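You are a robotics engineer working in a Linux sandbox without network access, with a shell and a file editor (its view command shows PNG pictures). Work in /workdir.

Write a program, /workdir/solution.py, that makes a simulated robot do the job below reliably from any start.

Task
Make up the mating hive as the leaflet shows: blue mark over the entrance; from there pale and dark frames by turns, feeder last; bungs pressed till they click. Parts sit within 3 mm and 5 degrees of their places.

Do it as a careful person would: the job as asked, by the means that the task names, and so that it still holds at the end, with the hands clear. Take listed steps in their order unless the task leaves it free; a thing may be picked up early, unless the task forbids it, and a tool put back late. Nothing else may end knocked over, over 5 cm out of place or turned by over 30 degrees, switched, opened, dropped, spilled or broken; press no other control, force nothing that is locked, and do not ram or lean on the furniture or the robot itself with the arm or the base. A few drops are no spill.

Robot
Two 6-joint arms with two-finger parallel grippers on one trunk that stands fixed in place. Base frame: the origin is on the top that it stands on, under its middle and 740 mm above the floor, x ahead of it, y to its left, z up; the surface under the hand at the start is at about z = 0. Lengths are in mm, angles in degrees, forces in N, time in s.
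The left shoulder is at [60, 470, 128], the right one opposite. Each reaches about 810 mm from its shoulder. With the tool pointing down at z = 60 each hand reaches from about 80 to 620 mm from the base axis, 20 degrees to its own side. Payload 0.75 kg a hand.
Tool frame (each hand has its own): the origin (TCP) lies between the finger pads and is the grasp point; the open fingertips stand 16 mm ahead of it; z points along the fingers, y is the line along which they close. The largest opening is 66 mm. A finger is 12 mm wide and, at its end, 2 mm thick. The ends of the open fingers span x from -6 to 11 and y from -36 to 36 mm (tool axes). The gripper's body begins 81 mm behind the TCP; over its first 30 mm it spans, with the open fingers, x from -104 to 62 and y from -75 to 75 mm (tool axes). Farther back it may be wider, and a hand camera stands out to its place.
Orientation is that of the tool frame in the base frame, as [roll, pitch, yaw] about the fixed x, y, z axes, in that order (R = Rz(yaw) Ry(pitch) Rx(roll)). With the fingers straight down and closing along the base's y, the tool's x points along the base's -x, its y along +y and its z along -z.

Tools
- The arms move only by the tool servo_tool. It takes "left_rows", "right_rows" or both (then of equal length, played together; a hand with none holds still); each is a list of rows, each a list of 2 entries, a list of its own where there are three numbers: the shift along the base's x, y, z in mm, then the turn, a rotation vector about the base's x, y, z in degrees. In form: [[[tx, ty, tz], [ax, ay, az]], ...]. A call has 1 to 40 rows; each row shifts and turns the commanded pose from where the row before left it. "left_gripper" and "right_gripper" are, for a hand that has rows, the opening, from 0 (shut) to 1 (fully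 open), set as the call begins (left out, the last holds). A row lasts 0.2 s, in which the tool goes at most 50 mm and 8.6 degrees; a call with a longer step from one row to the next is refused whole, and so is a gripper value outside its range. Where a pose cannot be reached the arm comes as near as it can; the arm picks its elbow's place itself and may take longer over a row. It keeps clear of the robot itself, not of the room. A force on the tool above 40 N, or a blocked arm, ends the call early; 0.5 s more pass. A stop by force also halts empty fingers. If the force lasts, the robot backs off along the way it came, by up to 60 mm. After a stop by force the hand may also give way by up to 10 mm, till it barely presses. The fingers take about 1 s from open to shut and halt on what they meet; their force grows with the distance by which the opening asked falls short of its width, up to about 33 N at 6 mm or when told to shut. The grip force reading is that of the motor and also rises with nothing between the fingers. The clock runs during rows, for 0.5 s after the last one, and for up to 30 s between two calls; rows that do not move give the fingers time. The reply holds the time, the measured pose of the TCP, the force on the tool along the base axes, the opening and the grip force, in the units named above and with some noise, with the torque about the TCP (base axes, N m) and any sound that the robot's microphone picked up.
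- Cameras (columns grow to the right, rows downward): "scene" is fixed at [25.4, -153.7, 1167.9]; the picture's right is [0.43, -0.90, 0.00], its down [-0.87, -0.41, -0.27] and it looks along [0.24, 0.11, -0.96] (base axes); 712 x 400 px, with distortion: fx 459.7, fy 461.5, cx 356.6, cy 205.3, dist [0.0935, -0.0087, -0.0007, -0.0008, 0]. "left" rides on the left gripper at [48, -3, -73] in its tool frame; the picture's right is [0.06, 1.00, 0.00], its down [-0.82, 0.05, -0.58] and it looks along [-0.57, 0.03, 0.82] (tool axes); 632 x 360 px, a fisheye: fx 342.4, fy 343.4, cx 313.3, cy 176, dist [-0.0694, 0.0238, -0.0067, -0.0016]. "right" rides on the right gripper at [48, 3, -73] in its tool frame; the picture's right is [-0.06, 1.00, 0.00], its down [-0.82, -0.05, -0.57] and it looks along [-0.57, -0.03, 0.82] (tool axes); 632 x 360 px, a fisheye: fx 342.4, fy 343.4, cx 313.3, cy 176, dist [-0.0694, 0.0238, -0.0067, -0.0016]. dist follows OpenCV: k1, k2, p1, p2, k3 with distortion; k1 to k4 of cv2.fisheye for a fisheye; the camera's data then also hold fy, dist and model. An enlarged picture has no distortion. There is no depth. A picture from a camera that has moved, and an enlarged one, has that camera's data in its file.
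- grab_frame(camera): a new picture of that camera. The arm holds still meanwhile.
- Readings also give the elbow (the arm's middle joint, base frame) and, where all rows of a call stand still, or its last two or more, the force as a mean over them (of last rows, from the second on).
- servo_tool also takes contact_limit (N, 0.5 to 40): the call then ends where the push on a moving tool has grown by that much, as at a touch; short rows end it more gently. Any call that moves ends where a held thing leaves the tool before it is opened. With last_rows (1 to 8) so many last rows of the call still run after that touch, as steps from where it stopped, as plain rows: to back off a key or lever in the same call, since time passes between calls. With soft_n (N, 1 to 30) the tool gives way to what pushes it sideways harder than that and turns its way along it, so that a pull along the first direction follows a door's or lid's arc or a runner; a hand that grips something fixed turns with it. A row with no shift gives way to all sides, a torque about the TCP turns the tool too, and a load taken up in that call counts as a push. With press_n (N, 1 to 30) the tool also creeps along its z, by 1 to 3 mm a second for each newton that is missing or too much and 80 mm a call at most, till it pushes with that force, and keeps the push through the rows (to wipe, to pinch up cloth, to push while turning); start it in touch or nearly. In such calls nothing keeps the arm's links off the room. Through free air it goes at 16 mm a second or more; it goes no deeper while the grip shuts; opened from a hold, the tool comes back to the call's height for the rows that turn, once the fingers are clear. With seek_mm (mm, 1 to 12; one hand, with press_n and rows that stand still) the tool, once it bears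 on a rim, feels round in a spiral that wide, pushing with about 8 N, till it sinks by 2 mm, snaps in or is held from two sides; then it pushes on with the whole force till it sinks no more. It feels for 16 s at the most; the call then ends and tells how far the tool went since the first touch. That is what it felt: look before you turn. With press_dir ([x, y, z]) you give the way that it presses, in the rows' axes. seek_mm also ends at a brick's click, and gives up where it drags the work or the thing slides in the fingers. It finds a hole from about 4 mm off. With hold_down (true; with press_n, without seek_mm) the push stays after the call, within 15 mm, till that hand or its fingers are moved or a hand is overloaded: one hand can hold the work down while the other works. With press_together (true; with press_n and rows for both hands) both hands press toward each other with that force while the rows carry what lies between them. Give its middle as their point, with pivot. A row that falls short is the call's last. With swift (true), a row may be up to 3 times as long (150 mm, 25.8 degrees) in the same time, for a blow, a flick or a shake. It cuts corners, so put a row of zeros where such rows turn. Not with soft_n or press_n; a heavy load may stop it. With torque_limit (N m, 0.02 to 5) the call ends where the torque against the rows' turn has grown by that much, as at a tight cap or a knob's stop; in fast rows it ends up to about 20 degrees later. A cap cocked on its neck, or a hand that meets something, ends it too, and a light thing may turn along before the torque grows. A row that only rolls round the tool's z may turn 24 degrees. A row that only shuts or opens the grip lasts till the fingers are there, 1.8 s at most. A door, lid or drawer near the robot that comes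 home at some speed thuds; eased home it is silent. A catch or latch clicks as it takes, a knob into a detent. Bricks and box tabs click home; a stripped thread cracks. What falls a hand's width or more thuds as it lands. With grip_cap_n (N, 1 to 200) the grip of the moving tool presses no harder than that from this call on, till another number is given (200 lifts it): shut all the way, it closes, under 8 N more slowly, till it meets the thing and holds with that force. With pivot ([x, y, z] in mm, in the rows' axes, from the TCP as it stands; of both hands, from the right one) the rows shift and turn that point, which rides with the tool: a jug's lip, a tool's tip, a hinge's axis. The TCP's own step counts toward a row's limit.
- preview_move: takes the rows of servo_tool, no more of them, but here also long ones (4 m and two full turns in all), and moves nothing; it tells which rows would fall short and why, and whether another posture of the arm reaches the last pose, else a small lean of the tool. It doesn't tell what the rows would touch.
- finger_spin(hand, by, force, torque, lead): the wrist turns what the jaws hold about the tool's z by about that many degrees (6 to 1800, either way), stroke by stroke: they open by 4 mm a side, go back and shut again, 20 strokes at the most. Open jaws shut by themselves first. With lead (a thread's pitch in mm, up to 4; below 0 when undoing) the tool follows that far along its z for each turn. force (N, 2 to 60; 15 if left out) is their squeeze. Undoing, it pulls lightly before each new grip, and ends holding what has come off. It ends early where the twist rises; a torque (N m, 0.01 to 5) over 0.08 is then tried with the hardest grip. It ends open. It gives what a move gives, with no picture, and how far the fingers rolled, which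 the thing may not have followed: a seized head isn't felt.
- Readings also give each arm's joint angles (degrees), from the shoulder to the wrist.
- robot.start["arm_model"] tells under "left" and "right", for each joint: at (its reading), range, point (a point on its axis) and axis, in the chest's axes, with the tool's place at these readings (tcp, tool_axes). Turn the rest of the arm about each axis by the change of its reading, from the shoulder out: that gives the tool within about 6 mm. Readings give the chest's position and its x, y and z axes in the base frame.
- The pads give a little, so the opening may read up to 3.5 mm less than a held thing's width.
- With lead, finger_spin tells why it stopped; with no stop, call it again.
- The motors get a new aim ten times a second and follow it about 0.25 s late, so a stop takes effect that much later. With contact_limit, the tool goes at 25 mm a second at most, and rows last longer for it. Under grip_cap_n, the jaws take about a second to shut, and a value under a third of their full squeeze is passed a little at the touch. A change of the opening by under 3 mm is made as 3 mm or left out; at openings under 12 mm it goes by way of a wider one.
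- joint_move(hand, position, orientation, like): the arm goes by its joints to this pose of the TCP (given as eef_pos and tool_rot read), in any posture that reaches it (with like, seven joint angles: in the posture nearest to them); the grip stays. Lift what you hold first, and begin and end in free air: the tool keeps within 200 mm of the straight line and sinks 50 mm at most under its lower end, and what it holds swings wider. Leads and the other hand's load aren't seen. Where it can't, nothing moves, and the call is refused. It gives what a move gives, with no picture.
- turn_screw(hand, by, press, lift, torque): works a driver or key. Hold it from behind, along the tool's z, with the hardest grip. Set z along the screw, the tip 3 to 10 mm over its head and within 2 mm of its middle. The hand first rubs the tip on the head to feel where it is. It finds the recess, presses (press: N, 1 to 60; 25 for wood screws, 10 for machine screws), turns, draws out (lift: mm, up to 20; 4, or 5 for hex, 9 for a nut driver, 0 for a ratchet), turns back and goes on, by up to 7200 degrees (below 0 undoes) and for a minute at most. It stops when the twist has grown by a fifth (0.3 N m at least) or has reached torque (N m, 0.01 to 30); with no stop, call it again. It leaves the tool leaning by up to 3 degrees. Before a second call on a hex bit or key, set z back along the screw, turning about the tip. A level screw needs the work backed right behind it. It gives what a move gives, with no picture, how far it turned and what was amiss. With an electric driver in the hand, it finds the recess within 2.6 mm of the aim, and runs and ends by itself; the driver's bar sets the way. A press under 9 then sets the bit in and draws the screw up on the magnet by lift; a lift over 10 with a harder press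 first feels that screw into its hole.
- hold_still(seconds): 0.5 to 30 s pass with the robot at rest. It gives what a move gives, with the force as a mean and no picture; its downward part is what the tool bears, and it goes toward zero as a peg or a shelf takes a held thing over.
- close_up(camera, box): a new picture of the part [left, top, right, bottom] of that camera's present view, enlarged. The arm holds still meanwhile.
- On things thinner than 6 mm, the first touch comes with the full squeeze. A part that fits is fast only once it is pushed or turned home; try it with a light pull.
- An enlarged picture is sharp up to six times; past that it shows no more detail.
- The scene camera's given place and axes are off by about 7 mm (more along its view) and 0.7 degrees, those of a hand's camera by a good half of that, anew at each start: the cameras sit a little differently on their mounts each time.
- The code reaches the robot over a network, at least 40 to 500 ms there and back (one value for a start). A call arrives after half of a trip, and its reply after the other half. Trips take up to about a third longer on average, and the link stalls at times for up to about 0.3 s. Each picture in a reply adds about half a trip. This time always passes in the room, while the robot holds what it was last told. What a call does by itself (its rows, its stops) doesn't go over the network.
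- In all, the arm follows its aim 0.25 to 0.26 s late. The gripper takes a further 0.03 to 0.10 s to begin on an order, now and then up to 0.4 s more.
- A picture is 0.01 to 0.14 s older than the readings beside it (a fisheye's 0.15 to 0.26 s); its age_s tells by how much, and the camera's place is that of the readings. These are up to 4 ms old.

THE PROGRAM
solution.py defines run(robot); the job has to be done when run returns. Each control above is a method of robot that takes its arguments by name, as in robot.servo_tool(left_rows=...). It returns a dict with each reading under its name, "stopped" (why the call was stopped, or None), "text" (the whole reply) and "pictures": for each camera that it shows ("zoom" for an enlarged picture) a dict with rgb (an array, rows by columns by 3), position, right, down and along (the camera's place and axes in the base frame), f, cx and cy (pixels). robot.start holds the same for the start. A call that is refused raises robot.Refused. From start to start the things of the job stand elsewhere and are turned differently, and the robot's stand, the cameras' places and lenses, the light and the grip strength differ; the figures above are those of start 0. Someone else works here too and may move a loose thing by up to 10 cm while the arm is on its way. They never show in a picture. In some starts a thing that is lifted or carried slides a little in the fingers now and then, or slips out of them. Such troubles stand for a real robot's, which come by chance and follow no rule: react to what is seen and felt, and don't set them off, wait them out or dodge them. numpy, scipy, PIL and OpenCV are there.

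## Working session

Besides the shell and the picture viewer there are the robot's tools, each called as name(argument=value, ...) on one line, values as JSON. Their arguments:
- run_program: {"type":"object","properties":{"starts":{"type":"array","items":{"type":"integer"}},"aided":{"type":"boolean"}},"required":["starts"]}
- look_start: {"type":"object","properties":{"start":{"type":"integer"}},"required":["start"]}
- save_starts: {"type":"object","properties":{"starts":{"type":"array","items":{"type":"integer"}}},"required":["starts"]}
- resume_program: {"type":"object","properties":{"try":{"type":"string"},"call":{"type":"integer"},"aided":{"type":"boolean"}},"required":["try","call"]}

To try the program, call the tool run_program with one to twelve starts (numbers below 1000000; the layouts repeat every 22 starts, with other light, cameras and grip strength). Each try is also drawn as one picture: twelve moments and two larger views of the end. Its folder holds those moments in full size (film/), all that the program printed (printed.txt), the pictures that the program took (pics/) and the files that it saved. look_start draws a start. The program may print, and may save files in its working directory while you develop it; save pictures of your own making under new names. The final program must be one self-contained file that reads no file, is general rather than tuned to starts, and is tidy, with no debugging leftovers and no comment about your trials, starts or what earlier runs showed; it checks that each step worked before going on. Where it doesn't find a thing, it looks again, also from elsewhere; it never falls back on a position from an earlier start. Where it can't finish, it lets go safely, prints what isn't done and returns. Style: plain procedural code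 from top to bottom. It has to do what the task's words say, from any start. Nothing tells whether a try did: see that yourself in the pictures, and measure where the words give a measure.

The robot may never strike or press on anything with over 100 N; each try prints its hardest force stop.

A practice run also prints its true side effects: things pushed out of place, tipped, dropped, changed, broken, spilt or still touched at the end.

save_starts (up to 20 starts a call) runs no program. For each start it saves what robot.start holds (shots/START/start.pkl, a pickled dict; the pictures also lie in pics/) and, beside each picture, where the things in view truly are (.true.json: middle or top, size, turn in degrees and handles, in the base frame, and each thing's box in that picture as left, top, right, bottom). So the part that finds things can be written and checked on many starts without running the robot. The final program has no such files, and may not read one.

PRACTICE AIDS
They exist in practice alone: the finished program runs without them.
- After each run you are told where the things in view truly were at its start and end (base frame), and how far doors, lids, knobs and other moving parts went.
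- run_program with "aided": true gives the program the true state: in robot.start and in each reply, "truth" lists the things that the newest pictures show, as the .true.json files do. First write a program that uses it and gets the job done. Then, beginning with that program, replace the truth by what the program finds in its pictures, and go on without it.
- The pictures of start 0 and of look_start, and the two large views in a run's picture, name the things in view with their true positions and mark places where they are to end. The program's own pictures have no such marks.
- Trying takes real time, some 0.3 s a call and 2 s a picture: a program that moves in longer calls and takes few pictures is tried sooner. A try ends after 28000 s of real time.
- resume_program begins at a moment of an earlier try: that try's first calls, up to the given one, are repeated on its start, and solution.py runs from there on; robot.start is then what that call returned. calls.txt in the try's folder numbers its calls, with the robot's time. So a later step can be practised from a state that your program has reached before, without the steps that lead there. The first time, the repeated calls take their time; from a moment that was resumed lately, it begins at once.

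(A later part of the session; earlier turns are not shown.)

```bash
cd /workdir && for s in 53 78; do echo == $s; grep -E "PLAN|DONE|MISHAP|STOP|OFF|DROP|FALLEN|GAVEUP" runs/038_start$s/log.txt | grep -v " none" | cut -c1-170; done
```

```text
== 53
[ 126 c41] PLAN20 entrance block left  w 12 tip [-0. -1.  4.] roll -0 lean 10>10@-89 camunder goal [294.3 -44.7  21.5]
[ 126 c41] PLAN21 body left  w 5 tip [-1. 63. 81.] roll 0 lean 5>5@90 camtop goal [ 92.5 191.5   0. ]
[ 173 c65] PLAN26 entrance block left  w 12 tip [-0. -1.  4.] roll -0 lean 10>10@-89 camunder goal [294.3 -44.7  21.5]
[ 189 c75] DROP entrance block 0.09 [284. 115.  68.]
[ 192 c78] MISHAP let go on purpose @ ['advance', 'put']
[ 260 c109] FALLEN entrance block [36, 37, 38, 39, 40, 41, 42] ([284.0, 116.0, 17.0], 'tilt', 2)
[ 260 c109] PLAN43 entrance block left  w 12 tip [0. 1. 4.] roll -2 lean 10>10@-89 camtop goal [294.3 -44.7  21.5]
[ 321 c137] DONE entrance block 3 [-0.7 -0.1  0.1] [ 0.  -0.  -0.1]
[ 321 c137] PLAN48 body left  w 5 tip [ 3. 63. 81.] roll 0 lean 15>15@1 camtop goal [390.8 -43.3  36.1]
[ 383 c173] DONE body 1 [-0.1  0.1 -0.3] [0.1 0.  0.1]
[ 383 c173] PLAN54 feeder right  w 31.6 tip [ 3. -0. 75.] roll 0 lean 35>35@1 camtop goal [468.7 -41.9  47.9]
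[ 406 c188] DROP feeder 0.19 [ 398. -186.  206.]
[ 409 c191] MISHAP let go on purpose @ ['advance', 'put']
[ 457 c216] FALLEN feeder [61, 62, 63, 64] ([402.0, -217.0, 63.0], 'tilt', 79)
[ 467 c218] PLAN65 feeder right  w 17.7 tip [-0. 51. 61.] roll 0 lean 59>20@90 camunder REST [  98.8 -208.5   -2. ]
[ 522 c256] PLAN70 feeder right  w 31.6 tip [ 2.  0. 75.] roll -0 lean 29>30@1 camtop goal [468.7 -41.9  47.9]
[ 589 c299] DONE feeder 3 [ 0.4  0.6 -0.1] [ 0.1 -0.  -0.5]
[ 590 c299] PLAN78 dark frame 1 right  w 31.6 tip [-1. -0. 74.] roll 0 lean 15>15@1 camtop goal [338.7 -44.   47.8]
[ 614 c309] DROP dark frame 1 0.73 [327. -98. 202.]
[ 616 c312] MISHAP let go on purpose @ ['advance', 'put']
[ 689 c343] FALLEN dark frame 1 [88, 89, 90, 91, 92, 93, 94] ([372.0, -39.0, 28.0], 'tilt', 86)
[ 730 c351] MISHAP no hand can bring the dark frame 1 to its place @ ['advance']
[ 763 c362] MISHAP no hand can bring the dark frame 1 to its place @ ['advance']
[ 840 c392] FALLEN dark frame 1 [128, 129, 130, 131, 132, 133, 134] ([371.0, -39.0, 29.0], 'tilt', 87)
[ 881 c400] MISHAP no hand can bring the dark frame 1 to its place @ ['advance']
[ 969 c430] FALLEN dark frame 1 [155, 156, 157, 158, 159, 160, 161] False
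[1023 c438] MISHAP no hand can bring the dark frame 1 to its place @ ['advance']
[1026 c441] GAVEUP dark frame 1 no hand can bring the dark frame 1 to its place
[1030 c443] PLAN176 dark frame 2 right  w 31.6 tip [ 2. -0. 74.] roll 0 lean 25>25@1 camtop goal [390.7 -43.2  47.8]
[1105 c492] DONE dark frame 2 1 [ 0.4  0.1 -0.2] [ 0.1  0.  -0.3]
[1105 c492] PLAN184 dark frame 3 right  w 31.6 tip [ 3. -0. 75.] roll 0 lean 35>35@1 camtop goal [442.7 -42.3  47.9]
[1159 c526] DONE dark frame 3 1 [ 0.4  0.2 -0. ] [ 0.1 -0.3 -0.8]
[1159 c526] PLAN191 pale frame 1 right  w 31.6 tip [ 0.  0. 74.] roll 0 lean 5>5@2 camunder goal [312.7 -44.4  47.8]
[1179 c537] DROP pale frame 1 0.74 [318. -89. 200.]
[1182 c540] MISHAP let go on purpose @ ['advance', 'put']
[1259 c570] FALLEN pale frame 1 [201, 202, 203, 204, 205, 206, 207] False
[1269 c570] PLAN209 pale frame 1 right  w 31.6 tip [ 1. -0. 74.] roll 0 lean 10>10@1 camunder goal [312.7 -44.4  47.8]
[1367 c601] FALLEN pale frame 1 [219, 220, 221, 222, 223, 224, 225] False
[1374 c601] PLAN227 pale frame 1 right  w 31.6 tip [ 1.  0. 74.] roll 0 lean 10>10@1 camunder goal [312.7 -44.4  47.8]
[1460 c632] FALLEN pale frame 1 [237, 238, 239, 240, 241, 242, 243] False
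[1492 c632] PLAN250 pale frame 1 right  w 31.6 tip [ 1. -0. 74.] roll -2 lean 3>10@1 camunder goal [312.7 -44.4  47.8]
[1554 c654] FALLEN pale frame 1 [257, 258, 259, 260] False
[1563 c654] PLAN262 pale frame 1 right  w 31.6 tip [ 1. -0. 74.] roll 0 lean 10>10@1 camunder goal [312.7 -44.4  47.8]
[1649 c684] FALLEN pale frame 1 [272, 273, 274, 275, 276, 277, 278] False
[1851 c739] FALLEN pale frame 1 [312, 313, 314, 315, 316, 317, 318] False
[1857 c739] PLAN320 pale frame 1 right  w 31.6 tip [-0.  0. 74.] roll 0 lean 0>0@64 camunder goal [312.7 -44.4  47.8]
[1894 c752] MISHAP the right hand is held up @ ['advance', 'take', 'settle']
[1901 c756]    OFF right [ 0.1  3.1  0.2 -0.3  0.  -0.1]
[1902 c757] PLAN323 pale frame 1 right  w 31.6 tip [-0. -0. 74.] roll 0 lean 5>5@180 camtop goal [312.7 -44.4  47.8]
[1923 c770] MISHAP the right hand is held up @ ['advance', 'take', 'settle']
[1931 c774]    OFF right [ 0.1  3.2 -0.4 -0.3  0.5  0. ]
[1998 c801] FALLEN pale frame 1 [333, 334, 335, 336, 337, 338, 339] False
[2110 c809] MISHAP no hand can bring the pale frame 1 to its place @ ['advance']
[2144 c820] MISHAP no hand can bring the pale frame 1 to its place @ ['advance']
[2213 c850] FALLEN pale frame 1 [374, 375, 376, 377, 378, 379, 380] False
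[2335 c858] MISHAP no hand can bring the pale frame 1 to its place @ ['advance']
[2407 c887] FALLEN pale frame 1 [408, 409, 410, 411, 412, 413, 414] False
[2602 c940] FALLEN pale frame 1 [448, 449, 450, 451, 452, 453, 454] False
[2643 c946] MISHAP no hand can bring the pale frame 1 to its place @ ['advance']
[2646 c949] GAVEUP pale frame 1 no hand can bring the pale frame 1 to its place
[2651 c951] PLAN467 pale frame 2 right  w 31.6 tip [ 4. -0. 76.] roll 0 lean 55>55@1 camtop goal [364.7 -43.6  47.8]
[2674 c959] MISHAP the right arm has no clear way @ ['advance', 'put', 'route']
[2678 c962] PLAN470 pale frame 2 right held w 30.8 tip [-49. 175. 112.] roll -0 lean 55>55@1 camtop goal [364.7 -43.6  47.8]
[2681 c962] MISHAP the right arm has no clear way @ ['advance', 'put', 'travel', 'route']
[2686 c965] PLAN471 pale frame 2 right held w 30.8 tip [-49. 175. 112.] roll -0 lean 55>55@1 camtop goal [364.7 -43.6  47.8]
[2688 c965] MISHAP the right arm has no clear way @ ['advance', 'put', 'travel', 'route']
[2693 c968] PLAN472 pale frame 2 right held w 30.8 tip [-49. 175. 112.] roll -0 lean 55>55@1 camtop goal [364.7 -43.6  47.8]
[2695 c968] MISHAP the right arm has no clear way @ ['advance', 'put', 'travel', 'route']
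[2700 c971] GAVEUP pale frame 2 the right arm has no clear way
[2700 c971] PLAN473 pale frame 2 right held w 30.8 tip [ 5.  0. 76.] roll -0 lean 55>55@1 camtop goal [ 421.7 -217.7   12.3]
[2742 c994] PLAN476 pale frame 3 right  w 31.6 tip [ 0.  0. 74.] roll 0 lean 5>5@60 camunder REST [  98.8 -208.5   -2. ]
[2795 c1033] PLAN482 pale frame 3 left  w 31.6 tip [-4.  0. 76.] roll -0 lean 49>50@1 camtop goal [416.7 -42.7  47.9]
[2884 c1089] DONE pale frame 3 2 [ 1.1  0.3 -0. ] [-0.   0.  -0.1]
[2884 c1089] PLAN490 inner cover left  w 8 tip [-99.  -2.  18.] roll 3 lean 15>15@-89 camunder goal [390.7 -43.3 128.8]
[3024 c1179] MISHAP the inner cover doesn't go down into its place @ ['advance', 'put']
[3031 c1183] PLAN499 inner cover left held w 7.3 tip [-98.  -2.   1.] roll 0 lean 11>11@-88 camunder goal [390.7 -43.3 128.8]
[3125 c1244] MISHAP the inner cover doesn't go down into its place @ ['advance', 'put']
[3132 c1248] PLAN506 inner cover left held w 7.3 tip [  -5.  194. -119.] roll 0 lean 7>7@-28 camunder REST [431.8 236.8   9. ]
[3159 c1266] PLAN509 inner cover left  w 8 tip [ 3. 61. 19.] roll 0 lean 25>25@1 camtop goal [390.7 -43.3 128.8]
[3207 c1300] DONE inner cover 4 [-0.4 -0.2  1.2] [ 0.   0.5 -0.3]
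[3208 c1301] PLAN515 yellow bung left  w 24.0 tip [-2.  1. 12.] roll 0 lean 30>30@-30 camtop goal [350.3 -43.9 137.4]
[3265 c1332] PLAN520 yellow bung right  w 24.0 tip [-1. -1. 12.] roll -1 lean 19>20@32 camunder goal [350.3 -43.9 137.4]
[3294 c1350] DONE yellow bung 2 [ 0.1 -0.1  1.1] [ 4.3 -1.5 -0.2]
[3296 c1351] PLAN523 red bung left  w 32.0 tip [ 2. -3. 13.] roll 0 lean 45>45@-60 camtop goal [452.3 -42.8 136.5]
[3364 c1386] PLAN528 red bung right  w 32.0 tip [-1. -2. 12.] roll 1 lean 30>30@1 camtop goal [452.3 -42.8 136.5]
[3398 c1406] DONE red bung 2 [-0.2  0.7  1. ] [ 2.7 -2.8  0.5]
[3398 c1406] PLAN531 roof right  w 19 tip [-3. -0. 29.] roll 0 lean 20>20@1 camtop goal [390.7 -43.3 144. ]
[3419 c1418] DROP roof 0.98 [390. -52. 204.]
[3422 c1421] MISHAP let go on purpose @ ['advance', 'put']
[3492 c1452] FALLEN roof [541, 542, 543, 544, 545, 546, 547] ([392.0, -42.0, 169.0], 'tilt', 0)
[3492 c1452] PLAN548 roof right  w 19 tip [-4. -0. 30.] roll 0 lean 30>30@1 camtop goal [390.7 -43.3 144. ]
[3568 c1494] DONE roof 2 [ 0.2 -0.5  0.9] [-0.4  0.1 -0.2]
== 78
[ 235 c80] PLAN54 entrance block right  w 14 tip [ -1. -24.   7.] roll 0 lean 30>60@30 camtop REST [  88.2 -191.3   52. ]
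[ 256 c89] DROP entrance block 0.09 [194. 124.  41.]
[ 258 c92] MISHAP let go on purpose @ ['advance', 'put']
[ 327 c122] FALLEN entrance block [64, 65, 66, 67, 68, 69, 70] ([194.0, 123.0, 6.0], 'tilt', 86)
[ 347 c125] PLAN71 entrance block right  w 14 tip [ 1. 24.  8.] roll -6 lean 31>60@30 camtop REST [  88.2 -191.3   52. ]
[ 399 c154] PLAN75 entrance block right  w 12 tip [-0. -3.  5.] roll 1 lean 50>40@30 camunder REST [ 152.6 -118.     0. ]
[ 458 c191] PLAN80 entrance block right  w 12 tip [-0. -0.  4.] roll -1 lean 1>0@-30 camtop goal [291.8 -39.3  21.5]
[ 499 c217] MISHAP the entrance block has slid in the fingers @ ['advance', 'put', 'line_up']
[ 504 c221] PLAN85 entrance block right held w 10.8 tip [  2.   6. -18.] roll -3 lean 9>9@73 camunder goal [291.8 -39.3  21.5]
[ 527 c236] DONE entrance block 5 [ 0.1  0.2 -0.1] [ 0.   0.  -0.1]
[ 527 c236] PLAN89 body left  w 5 tip [ 3. 63. 81.] roll 0 lean 15>15@-1 camtop goal [388.2 -40.3  36.2]
[ 564 c260] DONE body 1 [ 0.2 -0.  -0.2] [ 0.1 -0.2 -0.2]
[ 564 c260] PLAN95 feeder right  w 31.6 tip [ 3. -0. 75.] roll 0 lean 35>35@-1 camtop goal [466.3 -41.5  48.5]
[ 582 c270] DROP feeder 0.19 [ 391. -183.  205.]
[ 586 c273] MISHAP let go on purpose @ ['advance', 'put']
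[ 633 c297] FALLEN feeder [102, 103, 104, 105] ([389.0, -217.0, 63.0], 'tilt', 1)
[ 633 c297] PLAN106 feeder right  w 31.6 tip [-2. -0. 75.] roll 0 lean 31>30@-1 camtop goal [466.3 -41.5  48.5]
[ 689 c330] DONE feeder 2 [-0.3  0.6 -0.2] [-0.  -0.1  0.2]
[ 689 c330] PLAN112 dark frame 1 right  w 31.6 tip [-1. -0. 74.] roll 0 lean 10>10@-1 camtop goal [336.4 -39.6  47.7]
[ 713 c339] DROP dark frame 1 0.73 [323. -89. 203.]
[ 716 c342] MISHAP let go on purpose @ ['advance', 'put']
[ 783 c372] FALLEN dark frame 1 [122, 123, 124, 125, 126, 127, 128] False
[ 862 c380] MISHAP no hand can bring the dark frame 1 to its place @ ['advance']
[ 889 c389] MISHAP no hand can bring the dark frame 1 to its place @ ['advance']
[ 978 c418] FALLEN dark frame 1 [165, 166, 167, 168, 169, 170, 171] ([396.0, -36.0, 29.0], 'tilt', 87)
[1021 c426] MISHAP no hand can bring the dark frame 1 to its place @ ['advance']
[1087 c455] FALLEN dark frame 1 [192, 193, 194, 195, 196, 197, 198] ([396.0, -36.0, 29.0], 'tilt', 87)
[1131 c463] MISHAP no hand can bring the dark frame 1 to its place @ ['advance']
[1134 c466] GAVEUP dark frame 1 no hand can bring the dark frame 1 to its place
[1139 c468] PLAN212 dark frame 2 right  w 31.6 tip [-2. -0. 74.] roll 0 lean 20>20@-1 camtop goal [388.4 -40.4  48. ]
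[1190 c501] DONE dark frame 2 1 [ 0.2 -0.6  0. ] [ 0.1  0.  -0.2]
[1190 c501] PLAN219 dark frame 3 right  w 31.6 tip [ 3. -0. 75.] roll 0 lean 30>30@-1 camtop goal [440.3 -41.1  48.3]
[1243 c539] DONE dark frame 3 1 [ 0.6  0.6 -0.1] [ 0.  -0.1  0. ]
[1243 c539] PLAN226 pale frame 1 right  w 31.6 tip [ 0. -0. 74.] roll 0 lean 0>0@2 camunder goal [310.4 -39.3  47.6]
[1263 c549] DROP pale frame 1 0.74 [314. -84. 197.]
[1267 c552] MISHAP let go on purpose @ ['advance', 'put']
[1333 c582] FALLEN pale frame 1 [236, 237, 238, 239, 240, 241, 242] False
[1348 c582] PLAN245 pale frame 1 right  w 31.6 tip [ 0. -0. 74.] roll 0 lean 5>5@-1 camunder goal [310.4 -39.3  47.6]
[1375 c590] MISHAP the right hand is held up @ ['advance', 'take', 'settle']
[1381 c595] PLAN248 pale frame 1 right  w 31.6 tip [ 1. -0. 74.] roll 0 lean 10>10@-1 camunder goal [310.4 -39.3  47.6]
[1385 c597] PLAN251 pale frame 1 right  w 31.6 tip [ 0. -0. 74.] roll -3 lean 15>5@179 camtop goal [310.4 -39.3  47.6]
[1392 c599] PLAN254 pale frame 1 right  w 31.6 tip [ 1. -0. 74.] roll 0 lean 10>10@-1 camunder goal [310.4 -39.3  47.6]
[1467 c629] FALLEN pale frame 1 [264, 265, 266, 267, 268, 269, 270] ([312.0, -39.0, 76.0], 'tilt', 79)
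[1493 c633] MISHAP no hand can bring the pale frame 1 to its place @ ['advance']
[1511 c640] MISHAP no hand can bring the pale frame 1 to its place @ ['advance']
[1583 c670] FALLEN pale frame 1 [296, 297, 298, 299, 300, 301, 302] ([312.0, -39.0, 75.0], 'tilt', 79)
[1625 c678] MISHAP no hand can bring the pale frame 1 to its place @ ['advance']
[1697 c708] FALLEN pale frame 1 [323, 324, 325, 326, 327, 328, 329] False
[1796 c721] PLAN350 pale frame 1 right  w 31.6 tip [ 0.  0. 74.] roll 0 lean 15>5@179 camtop goal [310.4 -39.3  47.6]
[1874 c752] FALLEN pale frame 1 [360, 361, 362, 363, 364, 365, 366] False
[2086 c807] FALLEN pale frame 1 [400, 401, 402, 403, 404, 405, 406] False
[2103 c807] PLAN410 pale frame 1 right  w 31.6 tip [ 1. -0. 74.] roll 0 lean 10>10@-1 camunder goal [310.4 -39.3  47.6]
[2125 c813] MISHAP the right hand doesn't hold the part @ ['advance', 'take', 'check_hold']
[2133 c818] PLAN413 pale frame 1 right  w 31.6 tip [ 0. -0. 74.] roll 0 lean 5>5@179 camtop goal [310.4 -39.3  47.6]
[2147 c826] MISHAP the right hand doesn't hold the part @ ['advance', 'take', 'check_hold']
[2222 c859] FALLEN pale frame 1 [423, 424, 425, 426, 427, 428, 429] ([311.0, -42.0, 75.0], 'tilt', 79)
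[2263 c867] MISHAP no hand can bring the pale frame 1 to its place @ ['advance']
[2265 c870] GAVEUP pale frame 1 no hand can bring the pale frame 1 to its place
[2271 c872] PLAN443 pale frame 2 right  w 31.6 tip [-1. -0. 74.] roll 0 lean 10>10@-1 camtop goal [362.4 -40.   47.9]
[2293 c883] DROP pale frame 2 0.98 [361. -42. 187.]
[2295 c886] MISHAP let go on purpose @ ['advance', 'put']
[2360 c917] FALLEN pale frame 2 [453, 454, 455, 456, 457, 458, 459] ([362.0, -42.0, 92.0], 'tilt', 1)
[2360 c917] PLAN460 pale frame 2 right  w 31.6 tip [ 2.  0. 74.] roll 0 lean 21>20@-1 camtop goal [362.4 -40.   47.9]
[2427 c953] DONE pale frame 2 2 [-0.4 -0.6 -0. ] [ 0.  -0.   0.1]
[2428 c953] PLAN467 pale frame 3 right  w 31.6 tip [ 2. -0. 74.] roll 0 lean 25>25@-1 camtop goal [414.4 -40.8  48.2]
[2502 c1003] DONE pale frame 3 1 [ 0.4  0.1 -0.1] [-0.  -0.1 -0.3]
[2503 c1004] PLAN475 inner cover left  w 8 tip [ 3. 61. 19.] roll 0 lean 22>25@-1 camtop goal [387.9 -40.4 129. ]
[2563 c1038] DONE inner cover 1 [-0.4 -0.1  1.3] [0.  0.5 0.2]
[2567 c1039] PLAN481 yellow bung left  w 24.0 tip [ 4. -0. 17.] roll 6 lean 11>10@-150 camtop REST [266.  246.3  20.4]
[2574 c1043] PLAN484 yellow bung left  w 24.0 tip [ 2. -1. 12.] roll -0 lean 30>30@-91 camtop goal [347.6 -40.1 137.5]
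[2641 c1075] PLAN489 yellow bung right  w 24.0 tip [ 1. -0. 12.] roll -0 lean 10>10@61 camunder goal [347.6 -40.1 137.5]
[2678 c1094] DONE yellow bung 3 [-0.1 -0.4 -0.6] [-0.1  1.8 -0.1]
[2679 c1095] PLAN492 red bung left  w 32.0 tip [ 3.  2. 13.] roll -0 lean 45>45@-61 camtop goal [449.6 -41.2 137.1]
[2688 c1100] PLAN495 red bung left  w 32.0 tip [ 3.  2. 13.] roll -0 lean 45>45@-61 camtop goal [449.6 -41.2 137.1]
[2764 c1135] PLAN500 red bung right  w 32.0 tip [ 1. -1. 12.] roll -0 lean 19>20@60 camunder goal [449.6 -41.2 137.1]
[2801 c1156] DONE red bung 3 [-0.4 -0.1  0.1] [ 0.6  0.7 -0.1]
[2801 c1156] PLAN503 roof right  w 19 tip [-3.  0. 29.] roll -0 lean 20>20@-1 camtop goal [387.8 -40.4 144.2]
[2823 c1169] DROP roof 0.78 [ 423. -120.  208.]
[2828 c1172] MISHAP let go on purpose @ ['advance', 'put']
[2884 c1198] FALLEN roof [511, 512, 513, 514, 515] ([398.0, -205.0, 73.0], 'tilt', 38)
[2884 c1198] PLAN516 roof right  w 19 tip [-2.  0. 29.] roll 38 lean 40>15@-1 camtop goal [387.8 -40.4 144.2]
[2953 c1232] DONE roof 2 [-0.8 -1.4  0.8] [-0.5  0.3  0.1]
```

```bash
cd /workdir && cat src/h_look.py src/i_survey.py
```

```text
# ---------------------------------------------------------------------------
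# Looking with the hands' cameras.
# ---------------------------------------------------------------------------

def travel(job, arm, goal):
    """Brings the arm to these joints by a clear route; an empty hand opens on the way."""
    for corner in route(job, arm, goal)[1:]:
        opening = {arm.hand + "_gripper": 1.0} if (corner == goal).all() and not arm.held else {}
        if np.abs(corner - arm.joints).max() > 0.5 or (opening and arm.width < FULL_OPENING - 2):
            drive(job, arm, np.linspace(arm.joints, corner, 12), 28 if arm.held else 42, **opening)


def screen_arms(job, view, camera):
    """Notes in a view where the arms stand in its way."""
    shapes = []
    for arm in job.arms.values():
        shapes += arm_shapes(arm)[2:3] if arm is view["arm"] else arm_shapes(arm)[:4]
    view["screens"] = [(form, inverse(camera) @ at) for form, at in shapes]
    return view


def hand_view(job, arm, close=False):
    """A new picture from a hand's camera, of its whole view or enlarged about the middle."""
    if close:
        half = int(0.4 * arm.lens["f"])
        x, y = int(arm.lens["cx"]), int(arm.lens["cy"])
        picture = job.robot.close_up(camera=arm.hand, box=[x - half, y - half, x + half, y + half])["pictures"]["zoom"]
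    else:
        picture = job.robot.grab_frame(camera=arm.hand)["pictures"][arm.hand]
    return screen_arms(job, dict(make_view(picture), arm=arm, joints=arm.joints), hand_at(arm) @ arm.mount)


def find_mount(arm, views):
    """Finds where the camera sits on its hand, from the open fingers in its pictures."""
    items = {"fingers": item(np.eye(4), None, finger_outline()), "camera": item(arm.given_mount, doubt_of(arm.given_mount, 3, 0.5))}
    shots = [(dict(view, screens=[]), "camera") for view in views]
    best_fit(shots, items, "camera", search(shots, items, "camera"), (8, 5, 3, 3))
    arm.mount = items["camera"]["at"]
    arm.lens = dict(views[0], screens=[(fingers(FULL_OPENING), inverse(arm.mount))])
    return items["camera"]


def camera_item(job, view):
    if view["arm"] is None:
        return item(job.scene_camera, doubt_of(job.scene_camera, 2, 0.2))
    camera, slopes = error_slopes(view["arm"], view["joints"])
    return item(camera, np.linalg.cholesky(2 * slopes @ view["arm"].covariance @ slopes.T + np.diag(spread(1.2, 0.35) ** 2)))


def look(job, views, thing=None, doubt=None):
    """Finds the cameras, named by their numbers, from the firm things and then the thing itself, and notes the sightings."""
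    items = {name: item(other.at, None, other.form, other.firm) for name, other in job.things.items()}
    shots = [(view, number) for number, view in enumerate(views)]
    for view, number in shots:
        items[number] = camera_item(job, view)
        fit([(view, number)], items, (8, 5, 3))
        if view["arm"] and items[number]["count"] > 60 and (len(view["arm"].sightings) < 3 or items[number]["score"] < 0.3):
            best_fit([(view, number)], items, number, [items[number]["at"]] + search([(view, number)], items, number, 4000))
    if thing:
        items[thing.name] = item(thing.at, doubt, thing.form)
        best_fit(shots, items, thing.name, [thing.at] + search(shots, items, thing.name, keep=3))
    fit(shots, items, (3, 2))
    for view, number in shots:
        if view["arm"] and items[number]["count"] > 60 and items[number]["score"] > 0.3:
            earlier = [sighting for sighting in view["arm"].sightings if sighting[0] is not view["joints"]]
            view["arm"].sightings = earlier + [(view["joints"], items[number]["at"], items[number]["covariance"])]
            learn_errors(view["arm"])
    return items


def examine(job, views, thing, shift, turn, pivot=None):
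    """Finds a thing that is within about shift mm and turn degrees of where it is believed to be. Returns how well it fits, or 0."""
    pivot = pose(carry(thing.at, thing.kind.middle)) if pivot is None else pivot
    result = look(job, views, thing, doubt_of(thing.at, shift, turn, pivot))[thing.name]
    if result["count"] < 20 or result["score"] < 0.3:
        return 0
    thing.at = result["at"]
    return result["score"]


def two_views(job, arm, watcher):
    return [hand_view(job, arm)] + ([hand_view(job, watcher, close=True)] if watcher else [])


def examine_held(job, arm, watcher):
    """Finds how the held part sits in the fingers."""
    thing, views = arm.held, two_views(job, arm, watcher)
    for scale in (1, 3):
        thing.at = hand_at(arm) @ arm.grip
        if examine(job, views, thing, np.multiply((2.5, 1.5, 2.5), scale), np.multiply((3, 4, 3), scale), hand_at(arm) @ pose(FINGERTIP)):
            arm.grip = inverse(hand_at(arm)) @ thing.at
            return


def views_of(job, arm, targets, count):
    """New views of these places from a hand's camera, in postures as unlike as can be."""
    hands = []
    for target, heading, lean, distance in product(targets, range(0, 360, 20), (-35, -20, -5, 10), (260, 320, 380)):
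        turn = hand_turn(heading, lean)
        hands.append(pose(target - turn @ carry(arm.mount, (0, 0, distance)), turn))
    options, spare = joints_to(arm, np.array(hands))
    options = options[(spare > 15) & (np.abs(options[:, 5]) < 130) & (np.array(hands)[:, 2, 3] > CRUISING_HEIGHT + 20)]
    options = np.array([joints for joints in options if room_around(job, arm, joints, 55) > 50]).reshape(-1, 6)
    distances = -np.abs(options - REST_JOINTS).sum(1)
    for number in range(min(count, len(options))):
        joints = options[distances.argmax()]
        travel(job, arm, joints)
        yield hand_view(job, arm)
        distances = np.minimum(distances if number else np.inf, np.linalg.norm((options - joints) * (2, 2, 2, 1, 1, 0.4), axis=1))


def calibrate(job):
    """Lets each hand look at the board from several sides, to learn where its camera sits and how its arm errs."""
    for arm in job.arms.values():
        views = [arm.lens]
        for view in views_of(job, arm, carry(job.things["board"].at, [(-30, -80, 30), (-30, 0, 30)]), 9):
            views.append(view)
            if len(views) < 4:
                find_mount(arm, views)
            examine(job, [view], job.things["floor"], (1, 1, 0.2), (0.1, 0.1, 0.5))
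            if len(arm.sightings) == 5:
                break
        if len(arm.sightings) < 2:
            raise Mishap(f"the {arm.hand} camera can't make out the board")
        travel(job, arm, REST_JOINTS)


# ---------------------------------------------------------------------------
# Finding the things.
# ---------------------------------------------------------------------------

WORK_AREA = box(30, 630, -630, 630, 0, 110)


def stitched(pictures):
    """One picture from several enlargements of the same camera's view."""
    f = pictures[0]["f"]
    corners = np.array([[(np.array(corner) - (p["cx"], p["cy"])) * f / p["f"] for corner in ((0, 0), p["rgb"].shape[1::-1])] for p in pictures])
    centre, size = -corners.min((0, 1)), np.ptp(corners, axis=(0, 1)).astype(int)
    total = 0
    for picture in pictures:
        scale = f / picture["f"]
        inside = cv2.distanceTransform(np.pad(np.ones(np.subtract(picture["rgb"].shape[:2], 2), np.uint8), 1), cv2.DIST_L1, 3)[..., None]
        warp = np.c_[scale * np.eye(2), centre - scale * np.array([picture["cx"], picture["cy"]])]
        total = total + cv2.warpAffine(np.dstack([picture["rgb"] * inside, inside]), warp, tuple(size))
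    return dict(pictures[0], rgb=total[..., :3] / np.maximum(total[..., 3:], 1e-6), cx=centre[0], cy=centre[1])


def scene_view(job):
    """A new, enlarged picture of the work area from the scene camera."""
    lens = job.scene_lens
    pixels = to_pixels(lens, carry(inverse(lens["given"]), WORK_AREA))
    low, high = np.clip([pixels.min(0), pixels.max(0)], 0, lens["size"])
    zoom = np.clip(1.05 * np.linalg.norm(lens["given"][:3, 3] - WORK_AREA.mean(0)) / lens["f"], 1.5, 5)
    tile = np.minimum(lens["size"] / zoom, high - low)
    corners = product(*map(np.linspace, low, high - tile, np.ceil((high - low - 10) / (tile - 10)).astype(int)))
    pictures = [job.robot.close_up(camera="scene", box=[int(x) for x in np.r_[corner, corner + tile]])["pictures"]["zoom"] for corner in corners]
    return screen_arms(job, dict(make_view(stitched(pictures)), arm=None), job.scene_camera)


def camera_of(job, view):
    """The pose of a view's camera, found from the firm things. The view's colours are then balanced on the board's top."""
    if "camera" not in view:
        fitted = look(job, [view])[0]["at"]
        view["camera"] = camera_item(job, view)["at"] if view["arm"] else fitted
        points = carry(job.things["board"].at, list(product(range(-150, 151, 20), range(-430, 431, 20), [9.5])))
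        pixels, shown = in_sight(view, view["camera"], points, known(job))
        source = view["arm"].hand if view["arm"] else "scene"
        if shown.sum() > 40:
            job.balances[source] = (BOARD_COLOUR / np.maximum(np.median(sample(view["rgb"], pixels[shown]), 0), 40)).astype(np.float32)
        view["balance"] = job.balances.get(source, view["balance"])
    return view["camera"]


def colouring_of(view, camera, thing, others=()):
    """Where the thing's colour is near in a view, except on those of the other things that have much the same colour."""
    likeness = cv2.blur(tint(view, thing.colour), (3, 3))
    for other in others:
        if other is not thing and (other.colour == thing.colour or {other.colour, thing.colour} in ({"white", "pale"}, {"red", "pink"})):
            for corners in carry(inverse(camera) @ other.at, other.form["corners"]).reshape(-1, 8, 3):
                if corners[:, 2].min() > 20:
                    cv2.fillConvexPoly(likeness, cv2.convexHull(to_pixels(view, corners).astype(np.int32)), 0)
    return cv2.dilate(likeness, np.ones((9, 9), np.uint8))


def spots_near(job, thing, radius):
    """A grid of places in the work area, within the radius of where the thing was, each on top of whatever is there."""
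    low, size = WORK_AREA.min(0)[:2], np.ptp(WORK_AREA, axis=0)[:2].astype(int)
    heights = np.zeros(size[::-1], np.float32)
    solids = [solid for form, at in obstacles(job, but=[thing.name]) for solid in carry(at, form["corners"]).reshape(-1, 8, 3)]
    for solid in sorted(solids, key=lambda solid: solid[:, 2].max()):
        cv2.fillConvexPoly(heights, cv2.convexHull((solid[:, :2] - low).astype(np.int32)), solid[:, 2].max())
    step = 8 if np.ptp(thing.form["corners"], axis=0).max() > 150 else 5 if radius > 200 else 3
    rows, columns = np.mgrid[:size[1]:step, :size[0]:step].reshape(2, -1)
    spots = np.c_[columns + low[0], rows + low[1], heights[rows, columns]]
    middle = np.zeros(3) if thing.at is None else carry(thing.at, thing.kind.middle)
    return spots[(np.linalg.norm(spots[:, :2] - middle[:2], axis=1) < radius) & (spots[:, 2] < 168)]


def top_edges(form, turn):
    """About 40 points and directions on the edges that show from anywhere above a shape so turned; short sides get more than their share."""
    eyes = [turn.T @ eye for eye in product((-3000, 3000), (-3000, 3000), [7000])]
    kept = np.flatnonzero(~np.any([hidden(eye, form["points"], [(form, np.eye(4))]) for eye in eyes], axis=0))
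    shares = np.cumsum(((form["ways"][kept] @ form["ways"][kept].T) ** 2).sum(1) ** -0.6)
    kept = kept[np.searchsorted(shares, np.linspace(0, shares[-1], 40, endpoint=False))]
    return form["points"][kept], form["ways"][kept]


def likely_poses(view, camera, part, colouring, spots, keep):
    """The poses, resting on the spots, in which a part's top edges best meet edges of its colour; the likeliest first."""
    layers, choices = nearness(view, 5) * colouring, []
    lifted = carry(inverse(camera), spots + (0, 0, part.middle[2]))
    size = 2 * int(np.ptp(part.form["corners"], axis=0).max() * view["f"] / np.median(np.abs(lifted[:, 2])) / 3) + 1
    spots = spots[(lifted[:, 2] > 20) & (sample(cv2.blur(colouring, (size, size)), to_pixels(view, lifted)) > 0.1)]
    for rest in part.rests[:2] if len(spots) else ():
        points, ways = top_edges(part.form, rest)
        yaws = range(0, 180, 5) if np.ptp(points @ rest[:2].T, axis=0).max() > 40 else [0] if rest is UPRIGHT else range(0, 180, 20)
        stances = np.array([rest_on(part, np.zeros(3), spin("z", yaw) @ rest) for yaw in yaws])
        poses, values = np.tile(np.eye(4), (len(spots), 1, 1)), []
        for stance in stances:
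            poses[:] = stance
            poses[:, :3, 3] += spots
            values.append(rewards(view, inverse(camera) @ poses, points, ways, layers).mean(1))
        stance_of, value = np.argmax(values, 0), np.max(values, 0)
        for _ in range(keep):
            best = value.argmax()
            choices.append((value[best], shifted(stances[stance_of[best]], spots[best])))
            value[np.linalg.norm(spots - spots[best], axis=1) < 25] = -1
    choices.sort(key=lambda choice: -choice[0])
    return [at for value, at in choices if value > max(0.08, 0.5 * choices[0][0])]


def plainness(view, camera, form, at, screens, colouring):
    """The share of a shape's edges that a view shows with its colour, in the directions in which it shows the fewest and the most."""
    points, ways = outline(view, camera, form, at, screens)
    if len(points) < 0.15 * len(form["points"]):
        return 0, 0
    pixels, normals = traces(view, inverse(camera) @ at, points, ways)
    offsets, merits = find_edges(view, pixels, normals, 2)
    shown = (merits * np.exp(-0.5 * (offsets / 1.5) ** 2)).max(1) * sample(colouring, pixels)
    return eigvalsh((normals.T * shown) @ normals, normals.T @ normals + 2 * np.eye(2))


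def credibility(view, camera, thing, at, screens):
    """Less than 1 where other things would largely hide a thing, or where the picture hasn't its colour within its outline."""
    points = carry(at, thing.form["points"])
    share = 1 - hidden(camera[:3, 3], points[~hidden(camera[:3, 3], points, [(thing.form, at)])], screens).mean()
    solids = thing.form["corners"].reshape(-1, 8, 3)
    pixels, shown = in_sight(view, camera, carry(at, (2 * solids.mean(1, keepdims=True) + solids).reshape(-1, 3) / 3), screens)
    colour = sample(tint(view, thing.colour), pixels[shown]).sum() / max(shown.sum(), 1)
    return min(share / 0.65, 1) ** 2 * min(colour / 0.25, 1)


def standing_out(view, camera, bung, at, colouring):
    """How much more of a bung's colour there is on it than around it."""
    middle, circle = carry(inverse(camera) @ at, bung.kind.middle), bung.form["high"][0] * spin("z", np.arange(0, 360, 20))[:, 0]
    on, around = (sample(colouring, to_pixels(view, middle + share * circle)).mean() for share in (0.4, 2.2))
    return max(on - around, 0)


def other_ways_up(part, at):
    """This pose and the others in which a part would fill about the same room."""
    middle, size, options = pose(part.middle), np.ptp(part.form["corners"], axis=0), [at]
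    for turn in Rotation.create_group("O").as_matrix():
        option = at @ middle @ pose(turn=turn) @ inverse(middle)
        if np.abs(np.abs(turn) @ size - size).max() < 11 and all(gap(option, other @ like)[1] > 20 for other in options for like in part.likenesses):
            options.append(option)
    return options


def ground_under(job, points, margin):
    """The height of the table or, for points at least the margin within its edge, of the board."""
    return 9 * (np.abs(carry(inverse(job.things["board"].at), points)[:, :2]) < (160 - margin, 440 - margin)).all(1)


def levelled(job, part, at):
    """The pose turned about its middle, so that the part would lie firmly on the table, on the board or across its edge."""
    middle = pose(carry(at, part.middle))
    for _ in range(2):
        points = carry(at, part.form["hull"])
        x, y, z = (points - middle[:3, 3]).T
        lowest = linprog([1, 0, 0], -np.c_[np.ones(len(x)), y, -x], z - ground_under(job, points, 2), bounds=[(None, None), (-0.3, 0.3), (-0.3, 0.3)])
        at = nudged(middle, np.r_[0, 0, 0, lowest.x[1:], 0]) @ inverse(middle) @ at
    return at


def above_ground(job, view, part, at):
    """The pose drawn toward the camera, which can hardly tell distances, until the part isn't sunk into the table or the board."""
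    toward = view["camera"][:3, 3] - carry(at, part.middle)
    points = carry(at, part.form["hull"])
    sunk = (ground_under(job, points, 5) - points[:, 2]).max()
    return shifted(at, toward / toward[2] * max(sunk - 1, 0))


def fit_resting(job, view, thing, guess):
    """Fits a thing to a view, from a guess; lying firmly, unless it clearly leans."""
    part, form, tilt = thing.kind, thing.form, 20 if thing.form["drums"] else 5
    items = {0: item(view["camera"]), **{name: item(other.at, None, other.form, False) for name, other in job.things.items()}}
    items[thing.name] = free = item(guess, doubt_of(guess, (5, 5, 3), (tilt, tilt, 3), pose(carry(guess, part.middle))), form)
    best_fit([(view, 0)], items, thing.name, [guess] + search([(view, 0)], items, thing.name, 600, 1), (8, 5, 3, 2))
    if free["score"] < 0.25:
        return free
    starts = [levelled(job, part, at) for at in (free["at"], guess)]
    items[thing.name] = level = item(starts[0], doubt_of(starts[0], (4, 4, 2), (0.3, 0.3, 3), pose(carry(starts[0], part.middle))), form)
    best_fit([(view, 0)], items, thing.name, starts, (5, 3, 2))
    return level if level["score"] > free["score"] - 0.1 else free


def plainest(job, view, thing, radius):
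    """The best fit of a resting thing to a view, within the radius of where it was, and how plain it is.

    It is plainer where it is expected, and less plain where it looks small or was once seen in error."""
    camera, part, screens = camera_of(job, view), thing.kind, known(job, but=[thing.name])
    even_in_shade, unclaimed = np.minimum(0.25 + 2.5 * colouring_of(view, camera, thing), 1), colouring_of(view, camera, thing, job.things.values())
    expected = [] if thing.at is None else [thing.at]
    expected += [at for at in free_slots(job, thing, rack_slots(job) + hive_slots(job)) if thing.at is None or 3 < gap(at, thing.at)[0] < radius]

    def judged(guess):
        result = fit_resting(job, view, thing, guess)
        middle = carry(result["at"], part.middle)
        as_expected = any(np.linalg.norm(middle - carry(at, part.middle)) < 9 for at in expected)
        fewest, most = plainness(view, camera, thing.form, result["at"], screens, even_in_shade if as_expected else unclaimed)
        vivid = standing_out(view, camera, thing, result["at"], unclaimed) if thing.form["drums"] else 0
        plain = (fewest + 0.35 * most * as_expected + 0.25 * vivid) / max(1, np.linalg.norm(middle - camera[:3, 3]) / view["f"]) ** 0.6
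        plain *= 1 if as_expected else credibility(view, camera, thing, result["at"], screens) * min(result["score"] / 0.45, 1)
        plain *= 0.65 ** sum(np.linalg.norm(middle - place) < 20 for place in thing.false_places)
        return dict(result, plain=plain * (apart([(thing.form, result["at"])], screens + [(TABLE, np.eye(4))], 0) > -10))

    guesses = expected + likely_poses(view, camera, part, unclaimed, spots_near(job, thing, radius), 4)
    best = max(map(judged, guesses), key=lambda result: result["plain"], default={"plain": 0})
    if best["plain"] < 0.1:
        return best
    results = [best] + [judged(at) for at in other_ways_up(part, best["at"])[1:] if any(at[2, :3] @ rest[2] > 0.6 for rest in part.rests)]
    way_up = max(results, key=lambda result: (result["score"] - 0.22) * result["count"] * (result["plain"] > 0.5 * best["plain"]))
    return dict(way_up, plain=best["plain"])


def enter(job, views, thing, at, fallen=False):
    """Enters a thing among the known ones. The body stays the way round that it was, unless the views show its mark."""
    turned_round = thing.form is BODY and thing.at is not None and gap(at, thing.at)[1] > 90
    thing.at, thing.fallen, job.things[thing.name] = at @ pose(turn=BACK if turned_round else UPRIGHT), fallen, thing
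    for view in views if thing.form is BODY else ():
        read_mark(job, view, thing)


def locate(job, view, thing, radius, least):
    """Enters a thing among the known ones if a view shows it at least that plainly."""
    best = plainest(job, view, thing, radius)
    if best["plain"] >= least:
        enter(job, [view], thing, above_ground(job, view, thing.kind, best["at"]))
    return best["plain"] >= least


def read_mark(job, view, body):
    """Turns the body's pose so that its blue mark is at -x, if the view shows either end."""
    camera, patch = camera_of(job, view), np.array(list(product([-104], (-8, 0, 8), (46, 52, 58))))
    ends = [body.at, body.at @ pose(turn=BACK)]
    for end, other_end in (ends, ends[::-1]):
        pixels, shown = in_sight(view, camera, carry(end, patch), known(job))
        if shown.all() and unit(carry(inverse(end), camera[:3, 3]) - patch[4])[0] < -0.15:
            colour = np.median(sample(view["rgb"] * view["balance"], pixels), 0)
            blue, white = colour[2] > 1.3 * colour[0] + 5, colour[2] < 1.1 * colour[0] and colour.sum() > 280
            if blue or (white and not job.mark_seen):
                body.at, job.mark_seen = end if blue else other_end, True


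def rack_slots(job):
    return [job.things["board"].at @ pose((x, RACK_Y, 12.5)) for x in RACK_SLOTS]


def hive_slots(job):
    return [job.things["body"].at @ pose((x, 0, 12)) for x in HIVE_SLOTS if job.parts["body"].firm]


def free_slots(job, thing, slots):
    """Those of the slots in which no other frame hangs. Parts that don't hang have none."""
    taken = [other.at for other in job.things.values() if other.hangs and other is not thing]
    return [at for at in slots if thing.hangs and all(gap(at, other)[0] > 12 for other in taken)]


def new_thing(name, part, colour):
    return SimpleNamespace(name=name, kind=KINDS.get(part), form=KINDS[part].form if part else BOARD, colour=colour,
                           hangs=part in ("frame", "feeder"), at=None, home=None, done=False, firm=False, fallen=False,
                           false_places=[], setbacks=[], tries=0)


def find_board(job, view):
    """Finds the floor and the board under it. All places are reckoned from them, so they also fix the scene camera's pose."""
    floor, board, given = new_thing("floor", "floor", "green"), new_thing("board", None, None), view["given"]
    for guess in likely_poses(view, given, floor.kind, colouring_of(view, given, floor), spots_near(job, floor, 2000), 4):
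        outcomes = []
        for at in (guess, guess @ pose(turn=BACK)):
            items = {"floor": item(at @ pose((-0.7, 0, 9)), None, FLOOR), "board": item(at, None, BOARD),
                     0: item(given, doubt_of(given, (10, 10, 10), (0.8, 0.8, 2), at)),
                     **{("frame", x): item(at @ pose((x, RACK_Y, 12.5)), None, FRAME) for x in RACK_SLOTS}}
            outcomes.append((best_fit([(view, 0)], items, 0, search([(view, 0)], items, 0, 4000), (8, 5, 3, 2)), items))
        items = max(outcomes, key=lambda outcome: outcome[0])[1]
        if min(items[0]["score"], items["floor"]["score"]) > 0.35 and items["floor"]["count"] > 200:
            seen_from = inverse(items["board"]["at"]) @ items[0]["at"]
            apparent = given @ inverse(seen_from)
            ray = apparent[:3, 3] - given[:3, 3]
            board.at = pose(apparent[:3, 3] - 0.7 * ray * apparent[2, 3] / ray[2], spin("z", yaw_of(apparent)))
            board.at[2, 3] = 0
            floor.at, job.scene_camera, board.firm, floor.firm = board.at @ pose((-0.7, 0, 9)), board.at @ seen_from, True, True
            job.things.update(board=board, floor=floor)
            return True
    return False


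def read_rack(job, view):
    """Tells the frames in the rack apart, if the view shows them all: the feeder is the reddest, and the pale ones are the brightest."""
    camera, hung = camera_of(job, view), rack_slots(job)
    bar = [(0, y, 70) for y in (-45, -35, -25, 25, 35, 45)] + [(0, y, 85.5) for y in (-8, 0, 8)]
    sights = [in_sight(view, camera, carry(at, bar), [(FRAME, other) for other in hung]) for at in hung]
    if min(shown.sum() for _, shown in sights) < 5:
        return
    red, green, blue = np.log([np.median(sample(view["rgb"] * view["balance"], pixels[shown]), 0) + 1 for pixels, shown in sights]).T
    redness = red - 2 * green + blue
    darkest_first = [slot for slot in np.argsort(green) if slot != redness.argmax()]
    steps = np.diff(green[darkest_first])
    if np.diff(np.sort(redness))[-1] > 0.06 and steps.argmax() == 2 and steps[2] > 0.1 and (red - blue).min() > 0:
        frames = [thing for thing in job.parts.values() if thing.hangs]
        for thing, slot in zip(frames, [redness.argmax(), *sorted(darkest_first[:3]), *sorted(darkest_first[3:])]):
            thing.at, job.things[thing.name] = hung[slot], thing
```

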